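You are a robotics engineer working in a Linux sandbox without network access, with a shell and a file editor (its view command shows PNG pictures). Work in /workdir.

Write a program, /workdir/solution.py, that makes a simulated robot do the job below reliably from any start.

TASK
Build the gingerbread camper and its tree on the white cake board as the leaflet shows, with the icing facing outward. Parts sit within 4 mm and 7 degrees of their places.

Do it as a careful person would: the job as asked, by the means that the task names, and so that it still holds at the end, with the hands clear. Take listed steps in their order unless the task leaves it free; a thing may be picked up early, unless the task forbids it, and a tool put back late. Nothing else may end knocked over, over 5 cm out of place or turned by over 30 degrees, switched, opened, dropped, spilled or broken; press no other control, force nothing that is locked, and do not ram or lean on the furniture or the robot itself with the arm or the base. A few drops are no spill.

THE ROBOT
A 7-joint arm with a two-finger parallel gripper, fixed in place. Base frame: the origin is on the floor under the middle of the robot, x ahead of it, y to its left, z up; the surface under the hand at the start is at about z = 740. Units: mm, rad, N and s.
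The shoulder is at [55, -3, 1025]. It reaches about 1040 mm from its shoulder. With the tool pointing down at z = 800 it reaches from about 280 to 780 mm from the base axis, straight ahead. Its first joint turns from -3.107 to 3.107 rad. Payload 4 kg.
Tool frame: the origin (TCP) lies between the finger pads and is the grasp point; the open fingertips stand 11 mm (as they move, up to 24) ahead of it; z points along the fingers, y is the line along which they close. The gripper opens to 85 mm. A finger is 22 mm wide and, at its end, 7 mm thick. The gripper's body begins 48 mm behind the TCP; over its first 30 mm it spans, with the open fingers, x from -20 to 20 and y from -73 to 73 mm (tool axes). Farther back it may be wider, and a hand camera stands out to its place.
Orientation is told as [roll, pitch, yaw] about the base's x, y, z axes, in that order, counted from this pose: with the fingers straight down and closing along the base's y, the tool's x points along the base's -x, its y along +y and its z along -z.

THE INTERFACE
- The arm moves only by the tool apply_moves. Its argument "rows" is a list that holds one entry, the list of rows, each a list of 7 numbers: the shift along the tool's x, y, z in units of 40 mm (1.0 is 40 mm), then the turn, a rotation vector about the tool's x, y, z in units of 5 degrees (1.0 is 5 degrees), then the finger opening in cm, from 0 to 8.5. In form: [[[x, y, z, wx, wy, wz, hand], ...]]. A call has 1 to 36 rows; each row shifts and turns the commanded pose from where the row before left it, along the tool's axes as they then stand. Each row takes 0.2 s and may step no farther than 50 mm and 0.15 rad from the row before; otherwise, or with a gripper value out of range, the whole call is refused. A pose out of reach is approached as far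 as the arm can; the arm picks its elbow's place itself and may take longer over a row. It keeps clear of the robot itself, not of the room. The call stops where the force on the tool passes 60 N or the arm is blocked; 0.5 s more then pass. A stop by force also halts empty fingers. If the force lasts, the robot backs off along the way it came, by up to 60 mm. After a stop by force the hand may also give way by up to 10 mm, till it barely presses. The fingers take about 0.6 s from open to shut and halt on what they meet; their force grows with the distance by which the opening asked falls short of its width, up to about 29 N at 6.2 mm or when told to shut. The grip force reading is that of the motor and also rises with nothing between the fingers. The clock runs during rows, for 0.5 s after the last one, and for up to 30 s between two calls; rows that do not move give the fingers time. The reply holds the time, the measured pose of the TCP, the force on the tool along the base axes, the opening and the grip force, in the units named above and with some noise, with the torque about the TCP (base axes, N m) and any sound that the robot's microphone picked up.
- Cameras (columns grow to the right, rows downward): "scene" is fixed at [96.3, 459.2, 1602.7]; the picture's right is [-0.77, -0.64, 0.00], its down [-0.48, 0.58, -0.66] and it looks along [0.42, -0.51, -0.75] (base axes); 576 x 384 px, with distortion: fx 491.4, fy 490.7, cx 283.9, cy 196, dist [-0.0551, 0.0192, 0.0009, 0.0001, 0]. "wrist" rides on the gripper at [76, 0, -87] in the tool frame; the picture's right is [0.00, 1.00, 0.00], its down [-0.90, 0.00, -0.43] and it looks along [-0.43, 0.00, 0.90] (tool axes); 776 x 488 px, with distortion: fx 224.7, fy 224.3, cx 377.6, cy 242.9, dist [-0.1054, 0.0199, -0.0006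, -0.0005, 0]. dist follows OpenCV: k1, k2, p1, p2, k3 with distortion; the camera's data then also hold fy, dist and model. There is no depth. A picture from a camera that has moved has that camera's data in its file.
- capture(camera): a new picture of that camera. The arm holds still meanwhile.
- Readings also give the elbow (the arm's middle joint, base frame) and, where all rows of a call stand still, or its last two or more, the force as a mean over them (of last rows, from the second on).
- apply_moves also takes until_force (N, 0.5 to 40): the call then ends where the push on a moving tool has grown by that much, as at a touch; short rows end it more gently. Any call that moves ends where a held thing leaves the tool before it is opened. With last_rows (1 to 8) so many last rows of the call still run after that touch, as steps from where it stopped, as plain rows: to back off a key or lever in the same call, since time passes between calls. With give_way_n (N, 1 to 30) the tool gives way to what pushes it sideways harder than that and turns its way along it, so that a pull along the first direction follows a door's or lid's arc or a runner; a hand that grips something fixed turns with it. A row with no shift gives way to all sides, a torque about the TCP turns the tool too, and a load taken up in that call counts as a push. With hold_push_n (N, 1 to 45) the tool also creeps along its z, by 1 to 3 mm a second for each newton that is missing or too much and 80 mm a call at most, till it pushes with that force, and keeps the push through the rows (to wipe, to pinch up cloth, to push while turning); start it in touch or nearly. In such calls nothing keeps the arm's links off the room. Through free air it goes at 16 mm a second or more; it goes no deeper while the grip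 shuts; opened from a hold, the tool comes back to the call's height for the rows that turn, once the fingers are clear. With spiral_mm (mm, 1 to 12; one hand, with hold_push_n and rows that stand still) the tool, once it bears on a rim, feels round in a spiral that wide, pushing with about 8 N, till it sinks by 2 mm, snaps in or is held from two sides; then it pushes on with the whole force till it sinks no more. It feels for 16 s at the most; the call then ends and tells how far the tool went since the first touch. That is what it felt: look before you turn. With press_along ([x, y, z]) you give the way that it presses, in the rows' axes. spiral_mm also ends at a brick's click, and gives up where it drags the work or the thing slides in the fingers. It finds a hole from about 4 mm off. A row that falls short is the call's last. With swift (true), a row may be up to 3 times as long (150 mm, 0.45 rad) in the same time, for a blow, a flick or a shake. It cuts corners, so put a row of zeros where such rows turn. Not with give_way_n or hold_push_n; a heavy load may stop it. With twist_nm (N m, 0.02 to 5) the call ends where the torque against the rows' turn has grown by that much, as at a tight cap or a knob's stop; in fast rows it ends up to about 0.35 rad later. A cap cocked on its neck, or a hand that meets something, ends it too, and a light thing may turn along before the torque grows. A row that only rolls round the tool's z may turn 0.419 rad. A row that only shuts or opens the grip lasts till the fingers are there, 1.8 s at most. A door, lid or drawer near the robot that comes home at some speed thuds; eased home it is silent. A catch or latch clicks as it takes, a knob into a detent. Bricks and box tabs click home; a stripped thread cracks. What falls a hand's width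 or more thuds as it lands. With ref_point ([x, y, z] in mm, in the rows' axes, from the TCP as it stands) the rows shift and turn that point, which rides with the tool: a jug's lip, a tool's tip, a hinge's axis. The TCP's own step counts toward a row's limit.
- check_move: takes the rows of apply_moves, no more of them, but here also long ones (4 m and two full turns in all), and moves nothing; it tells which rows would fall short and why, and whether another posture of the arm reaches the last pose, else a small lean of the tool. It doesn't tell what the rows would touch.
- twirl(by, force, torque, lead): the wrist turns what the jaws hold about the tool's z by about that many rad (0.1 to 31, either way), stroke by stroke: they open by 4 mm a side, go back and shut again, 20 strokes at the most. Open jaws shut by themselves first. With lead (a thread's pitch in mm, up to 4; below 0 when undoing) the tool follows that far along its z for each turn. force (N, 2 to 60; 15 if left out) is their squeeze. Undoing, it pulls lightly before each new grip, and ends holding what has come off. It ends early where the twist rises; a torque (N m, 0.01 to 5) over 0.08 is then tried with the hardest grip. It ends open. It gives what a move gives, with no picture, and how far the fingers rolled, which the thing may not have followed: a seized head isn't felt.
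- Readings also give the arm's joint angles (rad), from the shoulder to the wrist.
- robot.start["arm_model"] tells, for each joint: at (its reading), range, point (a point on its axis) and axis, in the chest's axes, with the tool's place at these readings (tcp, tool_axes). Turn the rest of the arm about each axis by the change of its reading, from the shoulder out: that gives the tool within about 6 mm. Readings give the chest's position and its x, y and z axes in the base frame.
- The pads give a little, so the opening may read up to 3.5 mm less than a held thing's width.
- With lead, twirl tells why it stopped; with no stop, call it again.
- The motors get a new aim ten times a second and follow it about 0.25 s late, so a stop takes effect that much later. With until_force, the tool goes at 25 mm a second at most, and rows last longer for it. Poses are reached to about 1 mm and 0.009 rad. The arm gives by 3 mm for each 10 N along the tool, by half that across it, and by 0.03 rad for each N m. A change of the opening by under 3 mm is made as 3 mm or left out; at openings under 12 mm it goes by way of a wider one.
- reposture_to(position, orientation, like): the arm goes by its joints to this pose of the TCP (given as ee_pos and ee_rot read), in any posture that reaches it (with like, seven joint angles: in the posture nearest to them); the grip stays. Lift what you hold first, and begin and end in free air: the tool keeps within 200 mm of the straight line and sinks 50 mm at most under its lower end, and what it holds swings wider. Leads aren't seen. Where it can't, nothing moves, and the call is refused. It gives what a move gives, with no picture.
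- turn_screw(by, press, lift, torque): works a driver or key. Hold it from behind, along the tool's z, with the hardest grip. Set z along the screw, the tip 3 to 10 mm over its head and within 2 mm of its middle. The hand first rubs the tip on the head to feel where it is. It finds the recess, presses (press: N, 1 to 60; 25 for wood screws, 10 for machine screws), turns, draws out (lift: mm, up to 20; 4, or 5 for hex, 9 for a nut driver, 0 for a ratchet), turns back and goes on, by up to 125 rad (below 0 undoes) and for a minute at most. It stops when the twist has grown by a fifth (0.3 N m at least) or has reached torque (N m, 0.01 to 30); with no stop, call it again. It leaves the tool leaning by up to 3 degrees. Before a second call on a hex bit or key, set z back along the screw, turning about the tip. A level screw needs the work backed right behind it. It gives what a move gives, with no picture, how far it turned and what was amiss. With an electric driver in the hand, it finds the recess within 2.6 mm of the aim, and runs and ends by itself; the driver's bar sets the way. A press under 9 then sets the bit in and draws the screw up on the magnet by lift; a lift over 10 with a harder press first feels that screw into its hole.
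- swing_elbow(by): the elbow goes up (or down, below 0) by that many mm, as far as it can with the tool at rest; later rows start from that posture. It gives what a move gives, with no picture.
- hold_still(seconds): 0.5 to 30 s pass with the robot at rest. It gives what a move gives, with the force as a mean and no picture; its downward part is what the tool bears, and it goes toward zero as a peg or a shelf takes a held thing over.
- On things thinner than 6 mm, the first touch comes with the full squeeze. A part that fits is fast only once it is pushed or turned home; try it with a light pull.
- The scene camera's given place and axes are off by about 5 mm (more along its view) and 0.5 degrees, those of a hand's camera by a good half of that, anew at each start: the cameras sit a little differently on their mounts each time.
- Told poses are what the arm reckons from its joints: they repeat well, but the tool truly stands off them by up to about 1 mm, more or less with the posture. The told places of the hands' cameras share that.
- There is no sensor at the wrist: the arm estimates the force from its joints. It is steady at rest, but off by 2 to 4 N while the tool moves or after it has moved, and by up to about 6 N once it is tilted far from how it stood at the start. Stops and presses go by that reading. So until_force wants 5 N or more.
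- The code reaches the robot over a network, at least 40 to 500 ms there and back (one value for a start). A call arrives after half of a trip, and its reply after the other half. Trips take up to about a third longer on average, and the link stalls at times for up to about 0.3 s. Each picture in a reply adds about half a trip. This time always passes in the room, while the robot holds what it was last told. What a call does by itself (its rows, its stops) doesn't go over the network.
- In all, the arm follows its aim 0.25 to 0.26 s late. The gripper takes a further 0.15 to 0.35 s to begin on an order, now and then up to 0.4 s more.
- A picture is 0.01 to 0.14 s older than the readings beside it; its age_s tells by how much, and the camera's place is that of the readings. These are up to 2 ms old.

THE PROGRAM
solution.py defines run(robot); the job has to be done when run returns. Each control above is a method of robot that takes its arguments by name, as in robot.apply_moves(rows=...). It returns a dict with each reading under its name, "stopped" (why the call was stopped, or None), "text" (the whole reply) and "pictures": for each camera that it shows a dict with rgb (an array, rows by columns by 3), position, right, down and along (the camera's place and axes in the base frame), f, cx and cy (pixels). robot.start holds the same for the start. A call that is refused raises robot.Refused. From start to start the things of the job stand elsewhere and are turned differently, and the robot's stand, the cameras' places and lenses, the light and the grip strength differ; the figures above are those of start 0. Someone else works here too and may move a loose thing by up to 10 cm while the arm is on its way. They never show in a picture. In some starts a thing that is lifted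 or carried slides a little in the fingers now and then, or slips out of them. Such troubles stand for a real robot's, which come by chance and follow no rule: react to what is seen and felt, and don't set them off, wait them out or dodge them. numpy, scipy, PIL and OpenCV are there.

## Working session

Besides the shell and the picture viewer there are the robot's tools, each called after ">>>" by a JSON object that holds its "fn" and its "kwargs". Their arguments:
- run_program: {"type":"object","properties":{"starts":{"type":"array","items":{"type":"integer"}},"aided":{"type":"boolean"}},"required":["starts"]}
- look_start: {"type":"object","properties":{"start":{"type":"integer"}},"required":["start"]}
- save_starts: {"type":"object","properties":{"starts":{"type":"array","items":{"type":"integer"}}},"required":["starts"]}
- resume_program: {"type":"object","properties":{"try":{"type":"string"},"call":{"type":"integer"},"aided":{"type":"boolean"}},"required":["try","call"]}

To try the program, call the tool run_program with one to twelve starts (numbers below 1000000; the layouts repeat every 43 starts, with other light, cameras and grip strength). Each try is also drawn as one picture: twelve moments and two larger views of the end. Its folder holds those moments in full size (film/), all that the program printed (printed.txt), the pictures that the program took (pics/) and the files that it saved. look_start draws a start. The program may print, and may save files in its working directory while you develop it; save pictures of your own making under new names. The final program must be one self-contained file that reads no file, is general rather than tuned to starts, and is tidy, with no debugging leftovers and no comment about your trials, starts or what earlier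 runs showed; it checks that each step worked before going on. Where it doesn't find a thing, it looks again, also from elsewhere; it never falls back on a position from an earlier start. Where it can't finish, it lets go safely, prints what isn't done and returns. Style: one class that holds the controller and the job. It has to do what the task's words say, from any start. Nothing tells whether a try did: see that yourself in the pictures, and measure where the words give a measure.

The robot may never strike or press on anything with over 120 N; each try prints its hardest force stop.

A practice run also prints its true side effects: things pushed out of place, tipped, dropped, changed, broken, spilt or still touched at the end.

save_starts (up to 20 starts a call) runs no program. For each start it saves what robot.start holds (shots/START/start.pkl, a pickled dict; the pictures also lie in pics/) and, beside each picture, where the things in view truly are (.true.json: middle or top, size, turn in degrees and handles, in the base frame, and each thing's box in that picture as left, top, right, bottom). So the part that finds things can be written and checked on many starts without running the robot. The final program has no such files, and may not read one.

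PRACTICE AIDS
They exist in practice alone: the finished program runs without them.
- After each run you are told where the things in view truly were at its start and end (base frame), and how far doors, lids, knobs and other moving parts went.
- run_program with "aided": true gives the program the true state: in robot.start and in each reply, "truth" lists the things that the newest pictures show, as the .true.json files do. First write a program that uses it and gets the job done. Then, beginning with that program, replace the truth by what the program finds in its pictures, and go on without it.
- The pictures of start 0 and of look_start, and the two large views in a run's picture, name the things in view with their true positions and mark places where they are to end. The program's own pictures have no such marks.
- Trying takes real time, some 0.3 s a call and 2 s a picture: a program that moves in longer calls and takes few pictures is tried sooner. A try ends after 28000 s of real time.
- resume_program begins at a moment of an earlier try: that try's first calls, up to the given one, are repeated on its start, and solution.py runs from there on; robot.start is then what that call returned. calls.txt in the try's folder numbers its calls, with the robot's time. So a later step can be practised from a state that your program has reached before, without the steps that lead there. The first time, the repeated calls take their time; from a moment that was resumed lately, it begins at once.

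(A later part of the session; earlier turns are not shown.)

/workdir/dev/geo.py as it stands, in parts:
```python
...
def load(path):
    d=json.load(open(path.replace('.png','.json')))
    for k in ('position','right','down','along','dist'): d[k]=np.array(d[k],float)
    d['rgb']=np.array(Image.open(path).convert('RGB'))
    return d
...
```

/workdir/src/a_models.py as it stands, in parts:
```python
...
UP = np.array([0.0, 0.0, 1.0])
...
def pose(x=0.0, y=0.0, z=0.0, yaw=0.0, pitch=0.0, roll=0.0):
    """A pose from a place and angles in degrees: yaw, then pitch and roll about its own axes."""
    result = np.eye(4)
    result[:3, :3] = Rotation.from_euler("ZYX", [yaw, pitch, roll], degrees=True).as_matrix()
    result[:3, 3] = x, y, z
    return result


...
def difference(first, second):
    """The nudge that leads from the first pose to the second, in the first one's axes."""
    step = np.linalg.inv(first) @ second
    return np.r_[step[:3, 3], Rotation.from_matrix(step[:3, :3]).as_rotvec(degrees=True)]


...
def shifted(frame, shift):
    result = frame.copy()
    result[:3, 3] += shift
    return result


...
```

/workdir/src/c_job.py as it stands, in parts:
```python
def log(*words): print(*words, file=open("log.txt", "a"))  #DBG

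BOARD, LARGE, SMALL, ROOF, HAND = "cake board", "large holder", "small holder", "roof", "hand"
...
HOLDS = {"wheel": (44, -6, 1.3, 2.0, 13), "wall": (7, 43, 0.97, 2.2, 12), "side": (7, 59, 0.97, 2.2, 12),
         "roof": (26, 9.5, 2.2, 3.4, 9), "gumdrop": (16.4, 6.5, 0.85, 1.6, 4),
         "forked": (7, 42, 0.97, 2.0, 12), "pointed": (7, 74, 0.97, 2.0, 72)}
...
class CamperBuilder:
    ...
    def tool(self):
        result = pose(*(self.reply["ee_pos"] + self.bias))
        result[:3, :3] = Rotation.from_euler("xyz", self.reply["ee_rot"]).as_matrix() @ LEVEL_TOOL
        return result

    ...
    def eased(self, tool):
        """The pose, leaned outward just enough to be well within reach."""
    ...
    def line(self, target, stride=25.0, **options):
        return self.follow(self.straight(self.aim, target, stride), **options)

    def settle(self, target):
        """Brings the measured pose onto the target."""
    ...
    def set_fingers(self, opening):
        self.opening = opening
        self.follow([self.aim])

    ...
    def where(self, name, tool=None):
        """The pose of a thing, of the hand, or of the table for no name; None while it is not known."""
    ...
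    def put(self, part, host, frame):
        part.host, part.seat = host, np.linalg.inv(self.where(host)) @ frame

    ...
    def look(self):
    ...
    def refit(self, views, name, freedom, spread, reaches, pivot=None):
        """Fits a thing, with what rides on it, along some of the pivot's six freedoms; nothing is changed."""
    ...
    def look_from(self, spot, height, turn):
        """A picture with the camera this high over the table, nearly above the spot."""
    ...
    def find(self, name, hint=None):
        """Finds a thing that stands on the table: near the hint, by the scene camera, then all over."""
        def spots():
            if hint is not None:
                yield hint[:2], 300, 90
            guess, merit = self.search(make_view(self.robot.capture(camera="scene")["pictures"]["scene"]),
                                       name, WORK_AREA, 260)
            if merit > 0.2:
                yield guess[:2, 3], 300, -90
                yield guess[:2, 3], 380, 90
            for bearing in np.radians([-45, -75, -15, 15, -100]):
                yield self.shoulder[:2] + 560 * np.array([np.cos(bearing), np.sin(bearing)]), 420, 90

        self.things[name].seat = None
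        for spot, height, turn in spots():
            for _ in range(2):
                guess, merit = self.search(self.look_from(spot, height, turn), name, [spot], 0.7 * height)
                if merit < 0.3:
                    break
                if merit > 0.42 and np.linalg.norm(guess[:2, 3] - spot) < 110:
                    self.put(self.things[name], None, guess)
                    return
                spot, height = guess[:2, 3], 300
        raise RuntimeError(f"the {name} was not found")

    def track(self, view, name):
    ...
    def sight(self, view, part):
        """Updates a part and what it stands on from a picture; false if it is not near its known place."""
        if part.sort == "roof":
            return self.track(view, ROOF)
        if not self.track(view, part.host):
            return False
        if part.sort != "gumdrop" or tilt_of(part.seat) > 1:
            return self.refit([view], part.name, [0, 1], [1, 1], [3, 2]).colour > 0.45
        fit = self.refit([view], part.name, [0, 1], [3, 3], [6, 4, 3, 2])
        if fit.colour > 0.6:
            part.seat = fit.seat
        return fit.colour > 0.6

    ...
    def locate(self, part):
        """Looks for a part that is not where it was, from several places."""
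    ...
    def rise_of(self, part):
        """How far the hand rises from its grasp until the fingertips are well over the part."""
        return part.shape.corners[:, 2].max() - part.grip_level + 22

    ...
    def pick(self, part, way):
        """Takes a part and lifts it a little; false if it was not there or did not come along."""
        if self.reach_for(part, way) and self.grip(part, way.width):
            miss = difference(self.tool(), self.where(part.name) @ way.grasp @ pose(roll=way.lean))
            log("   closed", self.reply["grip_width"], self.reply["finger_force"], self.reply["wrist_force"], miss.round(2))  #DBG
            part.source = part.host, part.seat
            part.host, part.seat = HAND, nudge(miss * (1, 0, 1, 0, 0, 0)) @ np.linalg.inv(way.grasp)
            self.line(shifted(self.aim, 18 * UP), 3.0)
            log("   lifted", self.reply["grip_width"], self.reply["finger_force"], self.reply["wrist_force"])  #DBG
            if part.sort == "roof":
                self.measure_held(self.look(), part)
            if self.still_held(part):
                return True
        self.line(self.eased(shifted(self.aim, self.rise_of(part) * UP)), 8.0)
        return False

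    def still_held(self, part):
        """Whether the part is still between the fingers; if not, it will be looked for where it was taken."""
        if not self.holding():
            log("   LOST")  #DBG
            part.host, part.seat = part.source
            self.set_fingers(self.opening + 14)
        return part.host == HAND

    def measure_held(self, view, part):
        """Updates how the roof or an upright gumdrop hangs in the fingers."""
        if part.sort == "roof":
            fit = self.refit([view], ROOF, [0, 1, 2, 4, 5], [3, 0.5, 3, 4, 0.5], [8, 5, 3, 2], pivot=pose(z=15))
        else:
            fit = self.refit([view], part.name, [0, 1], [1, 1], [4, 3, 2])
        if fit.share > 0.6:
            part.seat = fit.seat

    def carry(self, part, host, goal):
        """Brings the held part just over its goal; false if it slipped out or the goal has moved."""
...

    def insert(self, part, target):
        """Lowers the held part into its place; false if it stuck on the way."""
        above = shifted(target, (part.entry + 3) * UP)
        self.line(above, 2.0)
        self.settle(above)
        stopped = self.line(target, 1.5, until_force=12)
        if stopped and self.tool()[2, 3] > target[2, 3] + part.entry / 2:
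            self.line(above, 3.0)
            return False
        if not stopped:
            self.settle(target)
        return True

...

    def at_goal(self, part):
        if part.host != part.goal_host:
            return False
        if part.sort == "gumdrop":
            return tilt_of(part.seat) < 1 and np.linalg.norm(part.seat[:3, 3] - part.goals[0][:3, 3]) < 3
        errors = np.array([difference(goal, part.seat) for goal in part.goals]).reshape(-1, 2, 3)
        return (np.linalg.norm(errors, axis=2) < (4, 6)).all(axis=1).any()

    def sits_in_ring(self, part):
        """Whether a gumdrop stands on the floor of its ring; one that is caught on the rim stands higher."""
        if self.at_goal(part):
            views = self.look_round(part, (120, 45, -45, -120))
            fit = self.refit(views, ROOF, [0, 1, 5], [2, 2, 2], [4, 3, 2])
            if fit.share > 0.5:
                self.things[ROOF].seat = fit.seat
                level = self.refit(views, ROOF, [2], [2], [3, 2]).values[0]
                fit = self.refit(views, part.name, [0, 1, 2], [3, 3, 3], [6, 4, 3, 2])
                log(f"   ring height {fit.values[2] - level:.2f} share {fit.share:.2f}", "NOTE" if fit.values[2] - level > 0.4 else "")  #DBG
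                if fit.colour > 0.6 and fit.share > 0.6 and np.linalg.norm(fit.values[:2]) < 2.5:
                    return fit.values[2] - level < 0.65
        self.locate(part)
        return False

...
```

```bash
cd /workdir; grep -h "search roof" runs/04[15]_*/log.txt runs/034_*/log.txt | awk '{print $NF}' | sort | uniq -c | tr '\n' ' '; echo; cat dev/mkres.py; cat dev/mk.sh; cat src/b_vision.py | sed -n 1,312p
```

```text
      2 0.01       1 0.02       1 0.04       1 0.05       1 0.10       1 0.14       2 0.15       1 0.16       1 0.17       1 0.18       1 0.19       1 0.22       2 0.26       2 0.28       1 0.32       1 0.33       1 0.35       1 0.36       1 0.39       1 0.41       2 0.43       2 0.46       2 0.47       2 0.48       2 0.49       3 0.50       2 0.51       1 0.52       1 0.53       2 0.54       2 0.55       2 0.56       2 0.57       1 0.69       1 0.71       4 0.72       4 0.73       6 0.74       4 0.75       1 0.76       7 0.77       2 0.78       3 0.79       6 0.80 
"""dev only: solution.py that resumes from dump N of a run; prints the call number"""
import sys,pickle,base64,subprocess,re,glob
run,n=sys.argv[1],int(sys.argv[2]); extra=open(sys.argv[3]).read() if len(sys.argv)>3 else ''
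subprocess.run(['/workdir/dev/mk.sh'])
d=pickle.load(open(f'/workdir/runs/{run}/v{n:03d}.pkl','rb'))
s=pickle.load(open(f"/workdir/shots/{int(run.split('start')[1])%43}/start.pkl",'rb'))
L=open(f'/workdir/runs/{run}/log.txt').read().split('\n'); step=None
for l in L:
    if l.startswith('STEP'): step=' '.join(l.split()[1:-1])
    if re.match(rf'\s+v{n} ',l): break
blob=base64.b64encode(pickle.dumps(dict(state=d['state'],correction=d['correction'],bias=d.get('bias',0*d['correction'][0,:3]),reply=d['reply'],step=step,start={k:s[k] for k in ('arm_model','chest position')}))).decode()
open('/workdir/solution.py','a').write(f'''

def run(robot):
    import pickle, base64
    d = pickle.loads(base64.b64decode("{blob}"))
    b = CamperBuilder(SimpleNamespace(start={{**d["reply"], **d["start"]}}))
    b.robot, b.correction, b.bias = robot, d["correction"], d["bias"]
    b.aim = b.tool()
    for k, (h, s) in d["state"].items(): b.things[k].host, b.things[k].seat = h, s
    names = [p.name for p in b.parts]
    todo = b.parts[names.index(d["step"]):]
    for p in b.parts: p.done = p not in todo
    b.parts = todo
    b.find_kit = lambda: None
'''+''.join('    '+l+'\n' for l in extra.split('\n'))+'''
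    b.build()
''')
caps=[l.split()[0] for l in open(f'/workdir/runs/{run}/calls.txt') if 'capture' in l]
print('step',step,'call',caps[n-1],'(if no scene pictures were taken)',len(caps),len(glob.glob(f'/workdir/runs/{run}/v*.pkl')))
#!/bin/bash
cd /workdir
if [ "$1" = final ]; then cat src/a_models.py src/b_vision.py src/c_job.py | grep -v '#DBG' | cat -s > /tmp/s.py; python3 - <<'P'
import re
s=''.join(l for f in ('a_models','b_vision','c_job') for l in open(f'/workdir/src/{f}.py') if '#DBG' not in l)
s=re.sub(r'\n\n\n+(    )',r'\n\n\1',s); s=re.sub(r'\n\n\n\n+','\n\n\n',s)
open('/workdir/solution.py','w').write(s)
P
else cat src/a_models.py src/b_vision.py src/c_job.py > solution.py; fi
python3 -m py_compile solution.py && wc -l solution.py


def make_view(picture, correction=np.eye(4)):
    """A picture with its camera's pose; the correction is the camera's true place on its mount."""
    told = np.eye(4)
    told[:3, :3] = Rotation.from_matrix(
        np.array([picture["right"], picture["down"], picture["along"]], float).T).as_matrix()
    told[:3, 3] = picture["position"]
    matrix = np.array([[picture["f"], 0, picture["cx"]],
                       [0, picture.get("fy", picture["f"]), picture["cy"]], [0, 0, 1.0]])
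    image = cv2.GaussianBlur(np.asarray(picture["rgb"], np.float32), (0, 0), 0.7)
    return SimpleNamespace(told=told, camera=told @ correction, matrix=matrix, image=image,
                           lens=np.array(picture.get("dist", np.zeros(5)), float), blinds=[], tool=None,
                           likeness=None)


def project(view, points, camera=None):
    """Pixels and depths of points."""
    camera = view.camera if camera is None else camera
    local = (points - camera[:3, 3]) @ camera[:3, :3]
    sideways = np.linalg.norm(local[..., :2], axis=-1)
    flat = local[..., :2] / np.maximum(local[..., 2], sideways / 3.0 + 1e-6)[..., None]
    x, y = flat[..., 0], flat[..., 1]
    k1, k2, p1, p2, k3 = view.lens
    square = x * x + y * y
    gain = 1 + square * (k1 + square * (k2 + square * k3))
    bent = np.stack([x * gain + 2 * p1 * x * y + p2 * (square + 2 * x * x),
                     y * gain + 2 * p2 * x * y + p1 * (square + 2 * y * y)], axis=-1)
    return bent * np.diag(view.matrix)[:2] + view.matrix[:2, 2], local[..., 2]


def sample(image, pixels, border=0.0):
    pixels = np.asarray(pixels, np.float32)
    return cv2.remap(image, pixels[..., 0], pixels[..., 1], cv2.INTER_LINEAR,
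                     borderMode=cv2.BORDER_CONSTANT, borderValue=(border,) * 4)


RAY_TABLES = {}


def pixel_rays(view):
    """The ray of every pixel in the camera's axes, scaled to a depth of one."""
    key = view.matrix.tobytes()
    if key not in RAY_TABLES:
        rows, columns = view.image.shape[:2]
        grid = np.stack(np.meshgrid(np.arange(columns), np.arange(rows)), axis=-1).astype(np.float32)
        flat = cv2.undistortPointsIter(grid.reshape(-1, 1, 2), view.matrix, view.lens, None, None,
                                       (cv2.TERM_CRITERIA_COUNT, 20, 0))
        RAY_TABLES[key] = np.dstack([flat.reshape(rows, columns, 2), np.ones((rows, columns), np.float32)])
    return RAY_TABLES[key]


def render(view, bodies):
    """What the camera should see of (shape, pose) pairs: per pixel the body, face, colour and depth."""
    rays = pixel_rays(view)
    size = np.array(rays.shape[1::-1])
    depth = np.full(rays.shape[:2], 1e5, np.float32)
    label = np.zeros(rays.shape[:2], np.int32)
    table = [(-1, -1, COLOUR_INDEX["table"], 1.0)]
    for number, (shape, frame) in enumerate(bodies + view.blinds):
        corners = moved(frame, shape.corners)
        pixels, depths = project(view, corners)
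        normals = shape.normals @ frame[:3, :3].T
        offsets = ((corners[shape.ends[:-1]] - view.camera[:3, 3]) * normals).sum(axis=1) + shape.layers
        for face in np.flatnonzero(offsets < 0):
            span = slice(shape.ends[face], shape.ends[face + 1])
            low = np.maximum(np.floor(pixels[span].min(axis=0)), 0).astype(int)
            high = np.minimum(np.ceil(pixels[span].max(axis=0)) + 1, size).astype(int)
            if (high <= low).any() or depths[span].max() < 5:
                continue
            box = np.s_[low[1]:high[1], low[0]:high[0]]
            mask = np.zeros(depth[box].shape, np.uint8)
            cv2.fillPoly(mask, [np.round((pixels[span] - low) * 16).astype(np.int32)], 1, shift=4)
            slope = rays[box] @ (normals[face] @ view.camera[:3, :3]).astype(np.float32)
            here = np.clip(offsets[face] / np.minimum(slope, -1e-4), 1, depths[span].max())
            nearer = (mask > 0) & (here < depth[box])
            depth[box][nearer] = here[nearer]
            label[box][nearer] = len(table)
            table.append((number, face, shape.colours[face], 0.65 + 0.35 * normals[face, 2]))
    body, face, colour, shade = np.array(table).T
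    return SimpleNamespace(label=label, depth=depth, body=body.astype(int), face=face.astype(int),
                           colour=colour.astype(int), paint=PALETTE[colour.astype(int)] * shade[:, None])


def outline_of(view, shape, frame):
    """Edge samples for a smooth convex shape, which has no edges but its outline in this view."""
    pixels = project(view, moved(frame, shape.corners))[0]
    hull = cv2.convexHull(pixels.astype(np.float32), returnPoints=False)[:, 0]
    hull = np.r_[hull, hull[0]]
    ways = np.r_[0, np.linalg.norm(np.diff(pixels[hull], axis=0), axis=1).cumsum()]
    ticks = np.arange(0, ways[-1] + 1e-6, 2.0)
    points = np.stack([np.interp(ticks, ways, column) for column in shape.corners[hull].T], axis=1)
    alongs = np.diff(shape.corners[hull], axis=0)[np.searchsorted(ways[1:-1], ticks)]
    return SimpleNamespace(points=points, alongs=alongs, outwards=points - shape.corners.mean(axis=0),
                           faces=np.full(len(points), -1), layers=np.zeros(1))


def visible_edges(view, drawn, number, shape, frame):
    """The edge samples of one drawn body that show, with the colour step to expect across them."""
    smooth = shape.smooth
    shape = outline_of(view, shape, frame) if smooth else shape
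    points = moved(frame, shape.points)
    pixels, depths = project(view, points)
    along = project(view, points + 0.3 * shape.alongs @ frame[:3, :3].T)[0] - pixels
    outwards = shape.outwards @ frame[:3, :3].T
    across = np.c_[-along[:, 1], along[:, 0]] / (np.linalg.norm(along, axis=1, keepdims=True) + 1e-9)
    across *= np.sign(((project(view, points + 0.3 * outwards)[0] - pixels) * across).sum(axis=1))[:, None]
    size = np.array(drawn.label.shape[::-1])
    keep = (depths > 20) & (pixels > 6).all(axis=1) & (pixels < size - 7).all(axis=1)

    def look_up(layer, distance):
        spot = np.clip(np.round(pixels + distance * across), 0, size - 1).astype(int)
        return layer[spot[:, 1], spot[:, 0]]

    inside, outside = look_up(drawn.label, -1.5), look_up(drawn.label, 2.0)
    keep &= (drawn.body[inside] == number) & ((drawn.face[inside] == shape.faces) | (shape.faces < 0))
    keep &= (drawn.body[outside] == number) | (look_up(drawn.depth, 2.0) > depths - 3)
    for distance in (-3.0, 3.0):
        keep &= drawn.colour[look_up(drawn.label, distance)] != COLOUR_INDEX["hand"]
    sight = view.camera[:3, 3] - points
    behind_rim = (sight * outwards).sum(axis=1) > 0.7 * sight[:, 2]
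    keep &= ~(behind_rim & (shape.layers[shape.faces] > 2))
    step = drawn.paint[inside] - drawn.paint[outside]
    if smooth:
        shading = drawn.paint[inside] + drawn.paint[outside]
        step -= shading * ((step * shading).sum(axis=1) / (shading ** 2).sum(axis=1))[:, None]
    keep &= np.linalg.norm(step, axis=1) > 25
    same_stuff = drawn.colour[inside] == drawn.colour[outside]
    return SimpleNamespace(points=shape.points[keep], across=across[keep], step=step[keep],
                           weight=np.where(same_stuff[keep], 0.5, 1.0))


def find_edges(view, pixels, edges, reach):
    """Searches across each expected edge for its colour step: the offsets in pixels, and which showed."""
    offsets = np.arange(-reach - 1, reach + 1.01, 0.5)
    strength = np.linalg.norm(edges.step, axis=1)
    profile = sample(view.image, pixels[:, None] + offsets[None, :, None] * edges.across[:, None])
    fall = profile[:, :-2] - profile[:, 2:]
    match = (fall * (edges.step / strength[:, None])[:, None]).sum(axis=2)
    score = np.minimum(match, 0.3 * strength[:, None] + 0.1 * match) * (1 - 0.4 * (offsets[1:-1] / reach) ** 2)
    peak = (match[:, 1:-1] >= match[:, :-2]) & (match[:, 1:-1] > match[:, 2:])
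    best = np.where(peak, score[:, 1:-1], -1e3).argmax(axis=1) + 1
    rows = np.arange(len(best))
    before, top, after = match[rows, best - 1], match[rows, best], match[rows, best + 1]
    found = peak[rows, best - 1] & (top > np.maximum(2.5, 0.04 * strength))
    return offsets[best + 1] + 0.25 * (before - after) / np.minimum(before - 2 * top + after, -1e-6), found


def fit_edges(views, arrange, fitted, spread, reaches, start=None):
    """Finds the parameters for which the model's edges meet those in the pictures.

    arrange(parameters, view) gives the camera's pose and the (shape, pose) pairs; fitted tells
    which of them count. spread is how far each parameter is expected to lie from zero, and
    reaches are the search widths in pixels, one for each round. The result's share is the part
    of the edges that were met, and least_share that part for the worst supported freedom.
    """
    spread = np.asarray(spread, float)
    values = np.zeros(len(spread)) if start is None else np.array(start, float)
    groups, drawn_at = [], None

    def pixels_of(parameters):
        arranged = {id(view): arrange(parameters, view) for view in views}
        return [project(view, moved(arranged[id(view)][1][number][1], edges.points), arranged[id(view)][0])[0]
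                for view, number, edges in groups]

    for reach in reaches:
        if drawn_at is None or max(np.abs(a - b).max() for a, b in zip(drawn_at, pixels_of(values))) > 1.5:
            groups = []
            for view in views:
                view.camera, bodies = arrange(values, view)
                drawn = render(view, bodies)
                groups += [(view, number, visible_edges(view, drawn, number, *bodies[number])) for number in fitted]
            groups = [group for group in groups if len(group[2].points)]
            if not groups:
                return SimpleNamespace(values=values, share=0.0, least_share=0.0, count=0, doubt=spread)
            drawn_at = pixels_of(values)
        pixels = pixels_of(values)
        offsets, found = map(np.concatenate, zip(*(
            find_edges(view, spots, edges, reach) for (view, _, edges), spots in zip(groups, pixels))))
        across = np.vstack([edges.across for _, _, edges in groups])
        weight = np.concatenate([edges.weight for _, _, edges in groups])
        pixels = np.vstack(pixels)
        slopes = np.stack([((np.vstack(pixels_of(values + 0.01 * unit)) - pixels) * across).sum(axis=1) / 0.01
                           for unit in np.eye(len(values))], axis=1)
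        step, misfit = np.zeros(len(values)), offsets
        for scale in np.geomspace(reach, max(0.5, reach / 6), 8):
            trust = found * weight / (1 + (misfit / scale) ** 2) ** 2
            normal = slopes.T @ (slopes * trust[:, None]) + np.diag(1 / spread ** 2)
            step = np.linalg.solve(normal, slopes.T @ (trust * offsets) - values / spread ** 2)
            misfit = offsets - slopes @ step
        values = values + step
    for view in views:
        view.camera = arrange(values, view)[0]
    good = found & (np.abs(misfit) < 1.2)
    met, expected = (slopes.T @ (slopes * each[:, None]) + np.eye(len(values)) for each in (good * weight, weight))
    return SimpleNamespace(values=values, share=float((good * weight).sum() / weight.sum()), count=int(good.sum()),
                           least_share=eigh(met, expected)[0][0], doubt=np.sqrt(np.diag(np.linalg.inv(normal))))


def likeness(view):
    """For each kind of surface, a map of how well the pixels' colours suit it, from 0 to 1."""
    def traits(rgb):
        logs = np.log(rgb + 4)
        return np.stack([logs[..., 0] - logs[..., 1], logs[..., 2] - logs[..., 1],
                         np.log(rgb.mean(axis=-1) + 4)], axis=-1)

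    if view.likeness is None:
        seen = traits(view.image)
        view.likeness = np.array([1 / (1 + ((((seen - centre) / spread) ** 2).sum(axis=-1) / 7) ** 2)
                                  for centre, spread in zip(traits(PALETTE), PALETTE_SPREAD)])
    return view.likeness


def agreement(view, bodies, chosen):
    """How well the colours suit the chosen bodies where they should show, and over how many pixels."""
    drawn = render(view, bodies)
    rows, columns = np.nonzero(np.isin(drawn.body, chosen)[drawn.label])
    if not len(rows):
        return 0.0, 0
    colours = drawn.colour[drawn.label[rows, columns]]
    suits = likeness(view)[colours, rows, columns]
    counts = np.bincount(colours)
    return float(np.average(suits, weights=counts[colours] ** -0.5)), len(rows)


def landmarks(eye, bodies, frame):
    """Points of an assembly and of the table round it that show from the eye, and their colours."""
    sight = frame[:3, 3] - eye
    camera = pose(*eye, np.degrees(np.arctan2(sight[1], sight[0])),
                  np.degrees(np.arctan2(np.hypot(*sight[:2]), sight[2])))
    focal = np.floor(np.linalg.norm(sight) / 100) * 40 + 20
    view = SimpleNamespace(camera=camera, matrix=np.array([[focal, 0, 90], [0, focal, 90], [0, 0, 1]]),
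                           lens=np.zeros(5), image=np.zeros((181, 181)), blinds=[])
    drawn = render(view, [(shape, frame @ seat) for shape, seat in bodies])
    rays = pixel_rays(view) @ camera[:3, :3].T
    covered = (drawn.label > 0).astype(np.uint8)
    rim = cv2.dilate(covered, np.ones((13, 13))) > cv2.dilate(covered, np.ones((5, 5)))
    depth = np.where(covered, drawn.depth, (TABLE - eye[2]) / np.minimum(rays[..., 2], -0.05))
    used = rim | (covered > 0)
    points, colours = (eye + rays * depth[..., None])[used], drawn.colour[drawn.label][used]
    chosen = []
    for colour in np.unique(colours):
        group = np.flatnonzero(colours == colour)
        chosen.extend(np.random.default_rng(0).permutation(group)[:int(min(len(group) ** 0.6, 35))])
    return moved(np.linalg.inv(frame), points[chosen]), colours[chosen]


def sweep(view, bodies, level, centre, radius, cell=5.0):
    """The likeliest poses, with their scores, of an assembly that stands at this level near the centre."""
    margin, size = int(260 / cell), int(2 * radius / cell) + 1
    ticks = (np.arange(size + 2 * margin) - margin) * cell - radius
    grid = np.stack(np.meshgrid(ticks, ticks, indexing="ij"), axis=-1) + centre[:2]
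    hidden = render(view, []).label > 0
    suits = [cv2.dilate(np.where(hidden, np.float32(0.3), layer), np.ones((2, 2))) for layer in likeness(view)]
    yaws = np.arange(0, 360, 6)
    scores = np.zeros((len(yaws), size, size), np.float32)
    pixels, maps = {}, {}
    for score, yaw in zip(scores, yaws):
        if yaw % 18 == 0:
            points, colours = landmarks(view.camera[:3, 3], bodies, pose(*centre[:2], level, yaw + 6))
        spots = np.clip(np.round(moved(pose(yaw=yaw), points)[:, :2] / cell).astype(int) + margin, 0, 2 * margin)
        heights = np.round(points[:, 2] / 7.5) * 7.5
        for colour in np.unique(colours):
            group, total = colours == colour, np.zeros((size, size), np.float32)
            for (i, j), height in zip(spots[group], heights[group]):
                if height not in pixels:
                    pixels[height] = project(view, np.dstack([grid, np.full(grid.shape[:2], level + height)]))[0]
                if (height, colour) not in maps:
                    maps[height, colour] = sample(suits[colour], pixels[height], 0.3)
                total += maps[height, colour][i:i + size, j:j + size]
            score += np.log1p(8 * total / group.sum()) * group.mean()
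    found = []
    for _ in range(4):
        k, i, j = np.unravel_index(scores.argmax(), scores.shape)
        found.append((scores[k, i, j], pose(*grid[i + margin, j + margin], level, yaws[k])))
        scores[np.arange(k - 5, k + 6) % len(yaws), max(i - 10, 0):i + 11, max(j - 10, 0):j + 11] = 0
    return found


def silhouette(view, colour, centre):
    """How far the blob of this colour round a gumdrop's centre reaches in each of the WAYS, in pixels."""
    pixel, depth = project(view, centre)
    grid = np.stack(np.meshgrid(*[np.linspace(-22, 22, 89)] * 2), axis=-1)
    pixels, radii = pixel + grid * view.matrix[0, 0] / depth, np.linalg.norm(grid, axis=-1)
    rgb = sample(view.image, pixels) + 1
    suits = sample(likeness(view)[COLOUR_INDEX[colour]], pixels) * (radii < 12)
    if suits.max() < 0.5:
        return None
    core = np.median(rgb[suits > 0.6 * suits.max()], axis=0)
    strange = np.linalg.norm(rgb / np.linalg.norm(rgb, axis=-1, keepdims=True) - core / np.linalg.norm(core), axis=-1)
    mask = (strange < 0.5 * np.percentile(strange[radii > 16], 30)) & (rgb.sum(axis=-1) > 0.4 * core.sum())
    labels = cv2.connectedComponents(cv2.morphologyEx(mask.astype(np.uint8), cv2.MORPH_OPEN, np.ones((5, 5))))[1]
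    blob = (labels > 0) & (labels == np.bincount(labels[radii < 6]).argmax())
    return (pixels[blob] @ WAYS.T).max(axis=0) if 600 < blob.sum() < 2400 else None


def fit_silhouettes(blobs, shape, centre, floor):
    """The pose of a gumdrop that stands, leans or lies on this level, from (view, silhouette) pairs, and the misfit."""
    points = np.unique(shape.corners, axis=0) - GUMDROP_MIDDLE * UP

    def misfits(values, start):
        frame = start @ nudge([*values[:5], 0])
        shown = np.maximum(moved(frame, points), (-np.inf, -np.inf, floor))
        gaps = [(project(view, shown)[0] @ WAYS.T).max(axis=0) + values[5] - blob for view, blob in blobs]
        return np.r_[np.concatenate(gaps), 3 * values[5], 30 * min(0, frame[2, 2] + 0.4)]

    starts = [pose(*centre)] + [pose(*centre, yaw, tilt) for tilt in (45, 95) for yaw in range(0, 360, 60)]
    fits = [least_squares(misfits, np.zeros(6), args=(start,), loss="soft_l1", f_scale=0.7,
                          x_scale=[1, 1, 1, 6, 6, 1], max_nfev=30) for start in starts]
    best = int(np.argmin([fit.cost for fit in fits]))
    log("   silhouettes", len(blobs), sorted({(round(f.cost / len(blobs), 1), *(s @ nudge([*f.x[:5], 0]))[:3, 2].round(1).tolist()) for f, s in zip(fits, starts)})[:4])  #DBG
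    return starts[best] @ nudge([*fits[best].x[:5], 0]), np.percentile(np.abs(fits[best].fun), 60)
```

```bash
cd /workdir; cp src/c_job.py dev/c_job_v4.py; python - <<'P'
p='src/c_job.py'; s=open(p).read()
def rep(a,b):
    global s
    assert s.count(a)==1,(s.count(a),a); s=s.replace(a,b)
rep('"roof": (26, 9.5, 2.2, 3.4, 9)','"roof": (26, 8.6, 2.2, 3.4, 9)')
rep('''                if merit < 0.3:
                    break
                if merit > 0.42 and np.linalg.norm(guess[:2, 3] - spot) < 110:
                    self.put(self.things[name], None, guess)
                    return
                spot, height = guess[:2, 3], 300
        raise RuntimeError(f"the {name} was not found")
''','''                if merit < 0.25:
                    break
                if name == ROOF and merit < 0.6 and self.find_fallen_roof(guess):
                    return
                if merit > 0.42 and np.linalg.norm(guess[:2, 3] - spot) < 110:
                    self.put(self.things[name], None, guess)
                    return
                spot, height = guess[:2, 3], 300
        raise RuntimeError(f"the {name} was not found")

    def find_fallen_roof(self, guess):
        """Fits the roof in all six freedoms round a guess, since it may lie on or lean against something."""
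        views, fits = [self.look_from(guess[:2, 3], 330, turn) for turn in (90, 0, -90)], []
        for yaw, (pitch, roll) in product((0, 180), ((0, 0), (10, 0), (-10, 0), (0, 13), (0, -13))):
            self.put(self.things[ROOF], None, guess @ pose(0, 0, 12, yaw, pitch, roll))
            fits.append(self.refit(views, ROOF, range(6), [15] * 6, [16, 12, 8, 5, 3, 2]))
        fit = max(fits, key=lambda fit: fit.share * fit.colour)
        self.things[ROOF].seat = fit.seat if min(fit.share, fit.colour) > 0.6 else None
        return self.things[ROOF].seat is not None
''')
rep('''            if part.sort == "roof":
                self.measure_held(self.look(), part)
            if self.still_held(part):
                return True
''','''            if self.still_held(part):
                # A roof that has slid hangs by the very top of its chimney, so it is set back and taken anew.
                firm = part.sort != "roof" or self.measure_held(self.look(), part) < 4
                return firm or not self.set_down(part, *part.source)
''')
rep('''        """Updates how the roof or an upright gumdrop hangs in the fingers."""''','''        """Updates how the roof or an upright gumdrop hangs in the fingers, and tells how far it has slid."""''')
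rep('''        if fit.share > 0.6:
            part.seat = fit.seat

    def carry''','''        before, part.seat = part.seat, fit.seat if fit.share > 0.6 else part.seat
        return np.linalg.norm(difference(before, part.seat)[:3])

    def carry''')
a=s.index('    def insert(self'); b=s.index('    def at_goal(self')
s=s[:a]+'''    def set_down(self, part, host, goal):
        """Lowers the held part from just over its goal and lets go of it; false if it stuck on the way."""
        target = self.where(host) @ goal @ np.linalg.inv(part.seat)
        above = shifted(target, (part.entry + 3) * UP)
        self.line(above, 2.0)
        self.settle(above)
        if not self.line(target, 1.5, until_force=12):
            self.settle(target)
        elif self.tool()[2, 3] > target[2, 3] + part.entry / 2:
            self.line(above, 3.0)
            return False
        log("   seated", (self.tool()[:3, 3] - target[:3, 3]).round(2), self.reply["wrist_force"], self.reply["grip_width"], self.reply["finger_force"])  #DBG
        self.set_fingers(self.reply["grip_width"] + 14)
        part.host, part.seat = host, goal
        self.line(self.eased(shifted(target, self.rise_of(part) * UP)), 8.0)
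        return True

    def place(self, part, host, goal):
        """Takes the held part to a goal and leaves it there; false if that has to be tried again."""
        return self.carry(part, host, goal) and self.set_down(part, host, goal)

'''+s[b:]
rep("if fit.colour > 0.6 and fit.share > 0.6 and np.linalg.norm(fit.values[:2]) < 2.5:","if fit.colour > 0.6 and fit.share > 0.55 and np.linalg.norm(fit.values[:2]) < 2.5:")
open(p,'w').write(s)
P
cat > tmp/x5.py <<'P'
b.parts = b.parts[:1]
r = b.things[ROOF]
r.source = (None, pickle.loads(base64.b64decode("SRC")))
b.opening = 24.2
b.still_held(r)
b.locate(r)
b.review = lambda: None
P
python - <<'P'
import pickle,base64
d=pickle.load(open('/workdir/runs/045_start95/v052.pkl','rb'))
s=open('/workdir/tmp/x5.py').read().replace('SRC',base64.b64encode(pickle.dumps(d['state']['roof'][1])).decode())
open('/workdir/tmp/x5.py','w').write(s)
P
python dev/mkres.py 045_start95 54 tmp/x5.py
```

```text
1392 solution.py
step roof call 225 (if no scene pictures were taken) 63 62
```

>>> {"fn": "resume_program", "kwargs": {"try": "045_start95", "call": 225, "aided": true}}

```text
start 95: the program ran to its end; ended at 407 s after 51 calls; force stops 0; side effects: none; picture: runs/046_start95/film.png
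truly, at the start (base frame, mm): slotted cake board middle [312.0, -374.0, 751.0], turned -123.0 degrees; door side cookie middle [589.0, -191.0, 801.0], turned -137.0 degrees; window side cookie middle [640.0, -246.0, 801.0], turned 43.0 degrees; end wall cookie middle [727.0, -268.0, 793.0], turned -137.0 degrees; chocolate wheel cookie middle [121.0, -534.0, 771.0], turned -143.0 degrees; end wall cookie middle [656.0, -333.0, 793.0], turned -137.0 degrees; chocolate wheel cookie middle [47.0, -589.0, 771.0], turned -143.0 degrees; roof cookie middle [246.0, -727.0, 751.0], turned 106.0 degrees; red gumdrop middle [13.0, -558.0, 772.0], turned -143.0 degrees; green gumdrop middle [102.0, -492.0, 772.0], turned -143.0 degrees; yellow gumdrop middle [57.0, -525.0, 772.0], turned -143.0 degrees; forked tree cookie middle [154.0, -578.0, 792.0], turned -143.0 degrees; pointed tree cookie middle [80.0, -633.0, 796.0], turned -143.0 degrees; small cookie holder middle [90.0, -569.0, 751.0], turned -143.0 degrees
truly, at the end (base frame, mm): slotted cake board middle [312.0, -374.0, 751.0], turned -123.0 degrees; door side cookie middle [301.0, -323.0, 801.0], turned -123.0 degrees; window side cookie middle [364.0, -362.0, 801.0], turned 57.0 degrees; end wall cookie middle [299.0, -395.0, 793.0], turned -33.0 degrees; chocolate wheel cookie middle [300.0, -295.0, 771.0], turned -122.0 degrees; roof cookie middle [331.0, -342.0, 855.0], turned -122.0 degrees; red gumdrop middle [13.0, -558.0, 772.0], turned -143.0 degrees; green gumdrop middle [102.0, -492.0, 772.0], turned -143.0 degrees; yellow gumdrop middle [57.0, -525.0, 772.0], turned -143.0 degrees; forked tree cookie middle [154.0, -578.0, 792.0], turned -143.0 degrees; pointed tree cookie middle [80.0,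 -633.0, 796.0], turned -143.0 degrees; large cookie holder middle [640.0, -246.0, 751.0], turned -137.0 degrees; small cookie holder middle [90.0, -569.0, 751.0], turned -143.0 degrees; leaflet middle [617.0, -650.0, 873.0], turned -144.0 degrees
The camper and its tree are built.
```

```bash
cd /workdir; cut -c1-170 runs/046_start95/log.txt | head -50; dev/mk.sh
```

```text
   LOST
   v1 fit roof: [ 0.    0.75 -0.02] +-[10.    1.13  5.  ] share 0.00 n 1 colour 0.33 area 11044 least 0.00
   search roof: [ 241.7 -539.7  740.     0.     0.    -6.5] merit 0.03
   search roof: [ 387.7 -490.8  740.     0.     0.    81.6] merit 0.19
   search roof: [ 620.  -610.2  740.     0.     0.    11.8] merit 0.07
   search roof: [ 342.9 -511.4  740.    -0.    -0.  -175.3] merit 0.42
   v7 fit roof: [ 7.02  0.52  6.21 -8.32 -8.92  1.14] +-[0.08 0.07 0.37 0.46 0.36 0.09] share 0.89 n 1499 colour 0.73 area 28502 least 0.74
   v7 fit roof: [  5.82   0.52   7.23  -8.18 -19.     0.4 ] +-[0.11 0.07 0.36 0.47 0.36 0.11] share 0.89 n 1498 colour 0.73 area 28483 least 0.74
   v7 fit roof: [ 7.91  0.51  4.82 -7.97  0.87  1.74] +-[0.09 0.07 0.38 0.48 0.37 0.09] share 0.89 n 1471 colour 0.73 area 28497 least 0.76
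   v7 fit roof: [  7.02   1.89   5.99 -21.06  -8.9    2.08] +-[0.08 0.1  0.37 0.48 0.37 0.09] share 0.89 n 1495 colour 0.73 area 28512 least 0.75
   v7 fit roof: [ 6.98 -0.91  6.16  4.84 -9.16  0.05] +-[0.08 0.12 0.37 0.48 0.36 0.11] share 0.89 n 1465 colour 0.73 area 28506 least 0.74
   v7 fit roof: [-6.99 -0.46  6.01  7.82  9.06  1.07] +-[0.09 0.08 0.41 0.51 0.4  0.1 ] share 0.59 n 978 colour 0.66 area 28488 least 0.48
   v7 fit roof: [-7.94 -0.47  4.44  7.51 -0.87  1.74] +-[0.1  0.08 0.41 0.51 0.4  0.1 ] share 0.59 n 975 colour 0.66 area 28452 least 0.49
   v7 fit roof: [-5.93 -0.49  6.95  7.73 19.03  0.46] +-[0.12 0.08 0.4  0.5  0.4  0.12] share 0.59 n 988 colour 0.66 area 28455 least 0.49
   v7 fit roof: [-7.03  0.87  5.83 -5.02  9.11  0.01] +-[0.09 0.13 0.4  0.51 0.41 0.12] share 0.59 n 963 colour 0.66 area 28457 least 0.48
   v7 fit roof: [-7.02 -1.77  5.58 20.77  8.88  2.11] +-[0.09 0.11 0.4  0.5  0.41 0.1 ] share 0.59 n 976 colour 0.66 area 28461 least 0.49
   v8 fit roof: [ 0.18 -0.32  0.02] +-[0.09 0.09 0.11] share 0.92 n 559 colour 0.75 area 13573 least 0.90
STEP roof 371.4
   plan roof: cost 0.6 cake board heading 180 pitch 0 lean 0 goal 0
   v9 fit roof: [ 0.07 -0.04 -0.14] +-[0.1  0.09 0.11] share 0.83 n 538 colour 0.72 area 13565 least 0.80
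   v10 fit roof: [0.01 0.31 0.06] +-[0.09 0.09 0.12] share 0.60 n 375 colour 0.72 area 24151 least 0.56
   v11 fit roof: [-0.01  0.09] +-[0.08 0.07] share 0.48 n 321 colour 0.70 area 32691 least 0.58
   grip asked 25.55 gap 25.8 force 0.2 [1.0, -0.3, 2.8]
   grip asked 24.20 gap 25.8 force 6.9 [0.9, -0.7, 1.8]
   closed 25.8 6.9 [0.9, -0.7, 1.8] [-0.37 -0.43  1.14  0.07  0.23  0.1 ]
   lifted 25.8 7.7 [0.0, -0.2, -2.6]
   v12 fit roof: [ 3.27  0.3  -1.55 -0.66  0.29] +-[0.07 0.07 0.12 0.13 0.09] share 0.71 n 397 colour 0.71 area 32459 least 0.68
   v13 fit roof: [ 0.02 -0.12  0.16 -0.18 -0.02] +-[0.06 0.08 0.12 0.12 0.08] share 0.76 n 423 colour 0.74 area 32381 least 0.65
   v13 fit cake board: [0.1  0.02 0.02] +-[0.14 0.41 0.16] share 0.82 n 107 colour 0.59 area 4075 least 0.73
   v13 fit cake board: [ 0.08 -0.01  0.01] +-[0.13 0.29 0.11] share 0.81 n 106 colour 0.59 area 4075 least 0.72
   v14 fit roof: [-0.01  0.05  0.09 -0.06 -0.05] +-[0.06 0.08 0.12 0.12 0.08] share 0.76 n 417 colour 0.76 area 32374 least 0.69
   v14 fit cake board: [0.11 0.52 0.07] +-[0.12 0.36 0.14] share 0.81 n 110 colour 0.71 area 5413 least 0.69
   v14 fit cake board: [ 0.1   0.23 -0.  ] +-[0.12 0.27 0.11] share 0.79 n 108 colour 0.71 area 5414 least 0.65
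   v15 fit roof: [ 0.01 -0.05 -0.07  0.06  0.07] +-[0.06 0.07 0.12 0.12 0.08] share 0.77 n 421 colour 0.73 area 32395 least 0.68
   v15 fit cake board: [-0.13 -0.23  0.05] +-[0.11 0.31 0.13] share 0.78 n 112 colour 0.62 area 6782 least 0.66
   seated [-0.26  0.47 -0.22] [0.8, -0.7, 0.4] 25.8 6.9
   v16 fit roof: [ 0.73 -0.73 -0.33  0.8  -0.1   0.51] +-[0.08 0.09 0.2  0.36 0.2  0.1 ] share 0.77 n 447 colour 0.76 area 22432 least 0.62
STEP review 0
1392 solution.py
```

```bash
cd /workdir; python - <<'P'
p='src/c_job.py'; s=open(p).read()
a='''        for yaw, (pitch, roll) in product((0, 180), ((0, 0), (10, 0), (-10, 0), (0, 13), (0, -13))):
            self.put(self.things[ROOF], None, guess @ pose(0, 0, 12, yaw, pitch, roll))
'''
b='''        for yaw in (0, 180):
            self.put(self.things[ROOF], None, guess @ pose(0, 0, 15, yaw))
'''
assert a in s; open(p,'w').write(s.replace(a,b))
P
dev/mk.sh
```

```text
1392 solution.py
```

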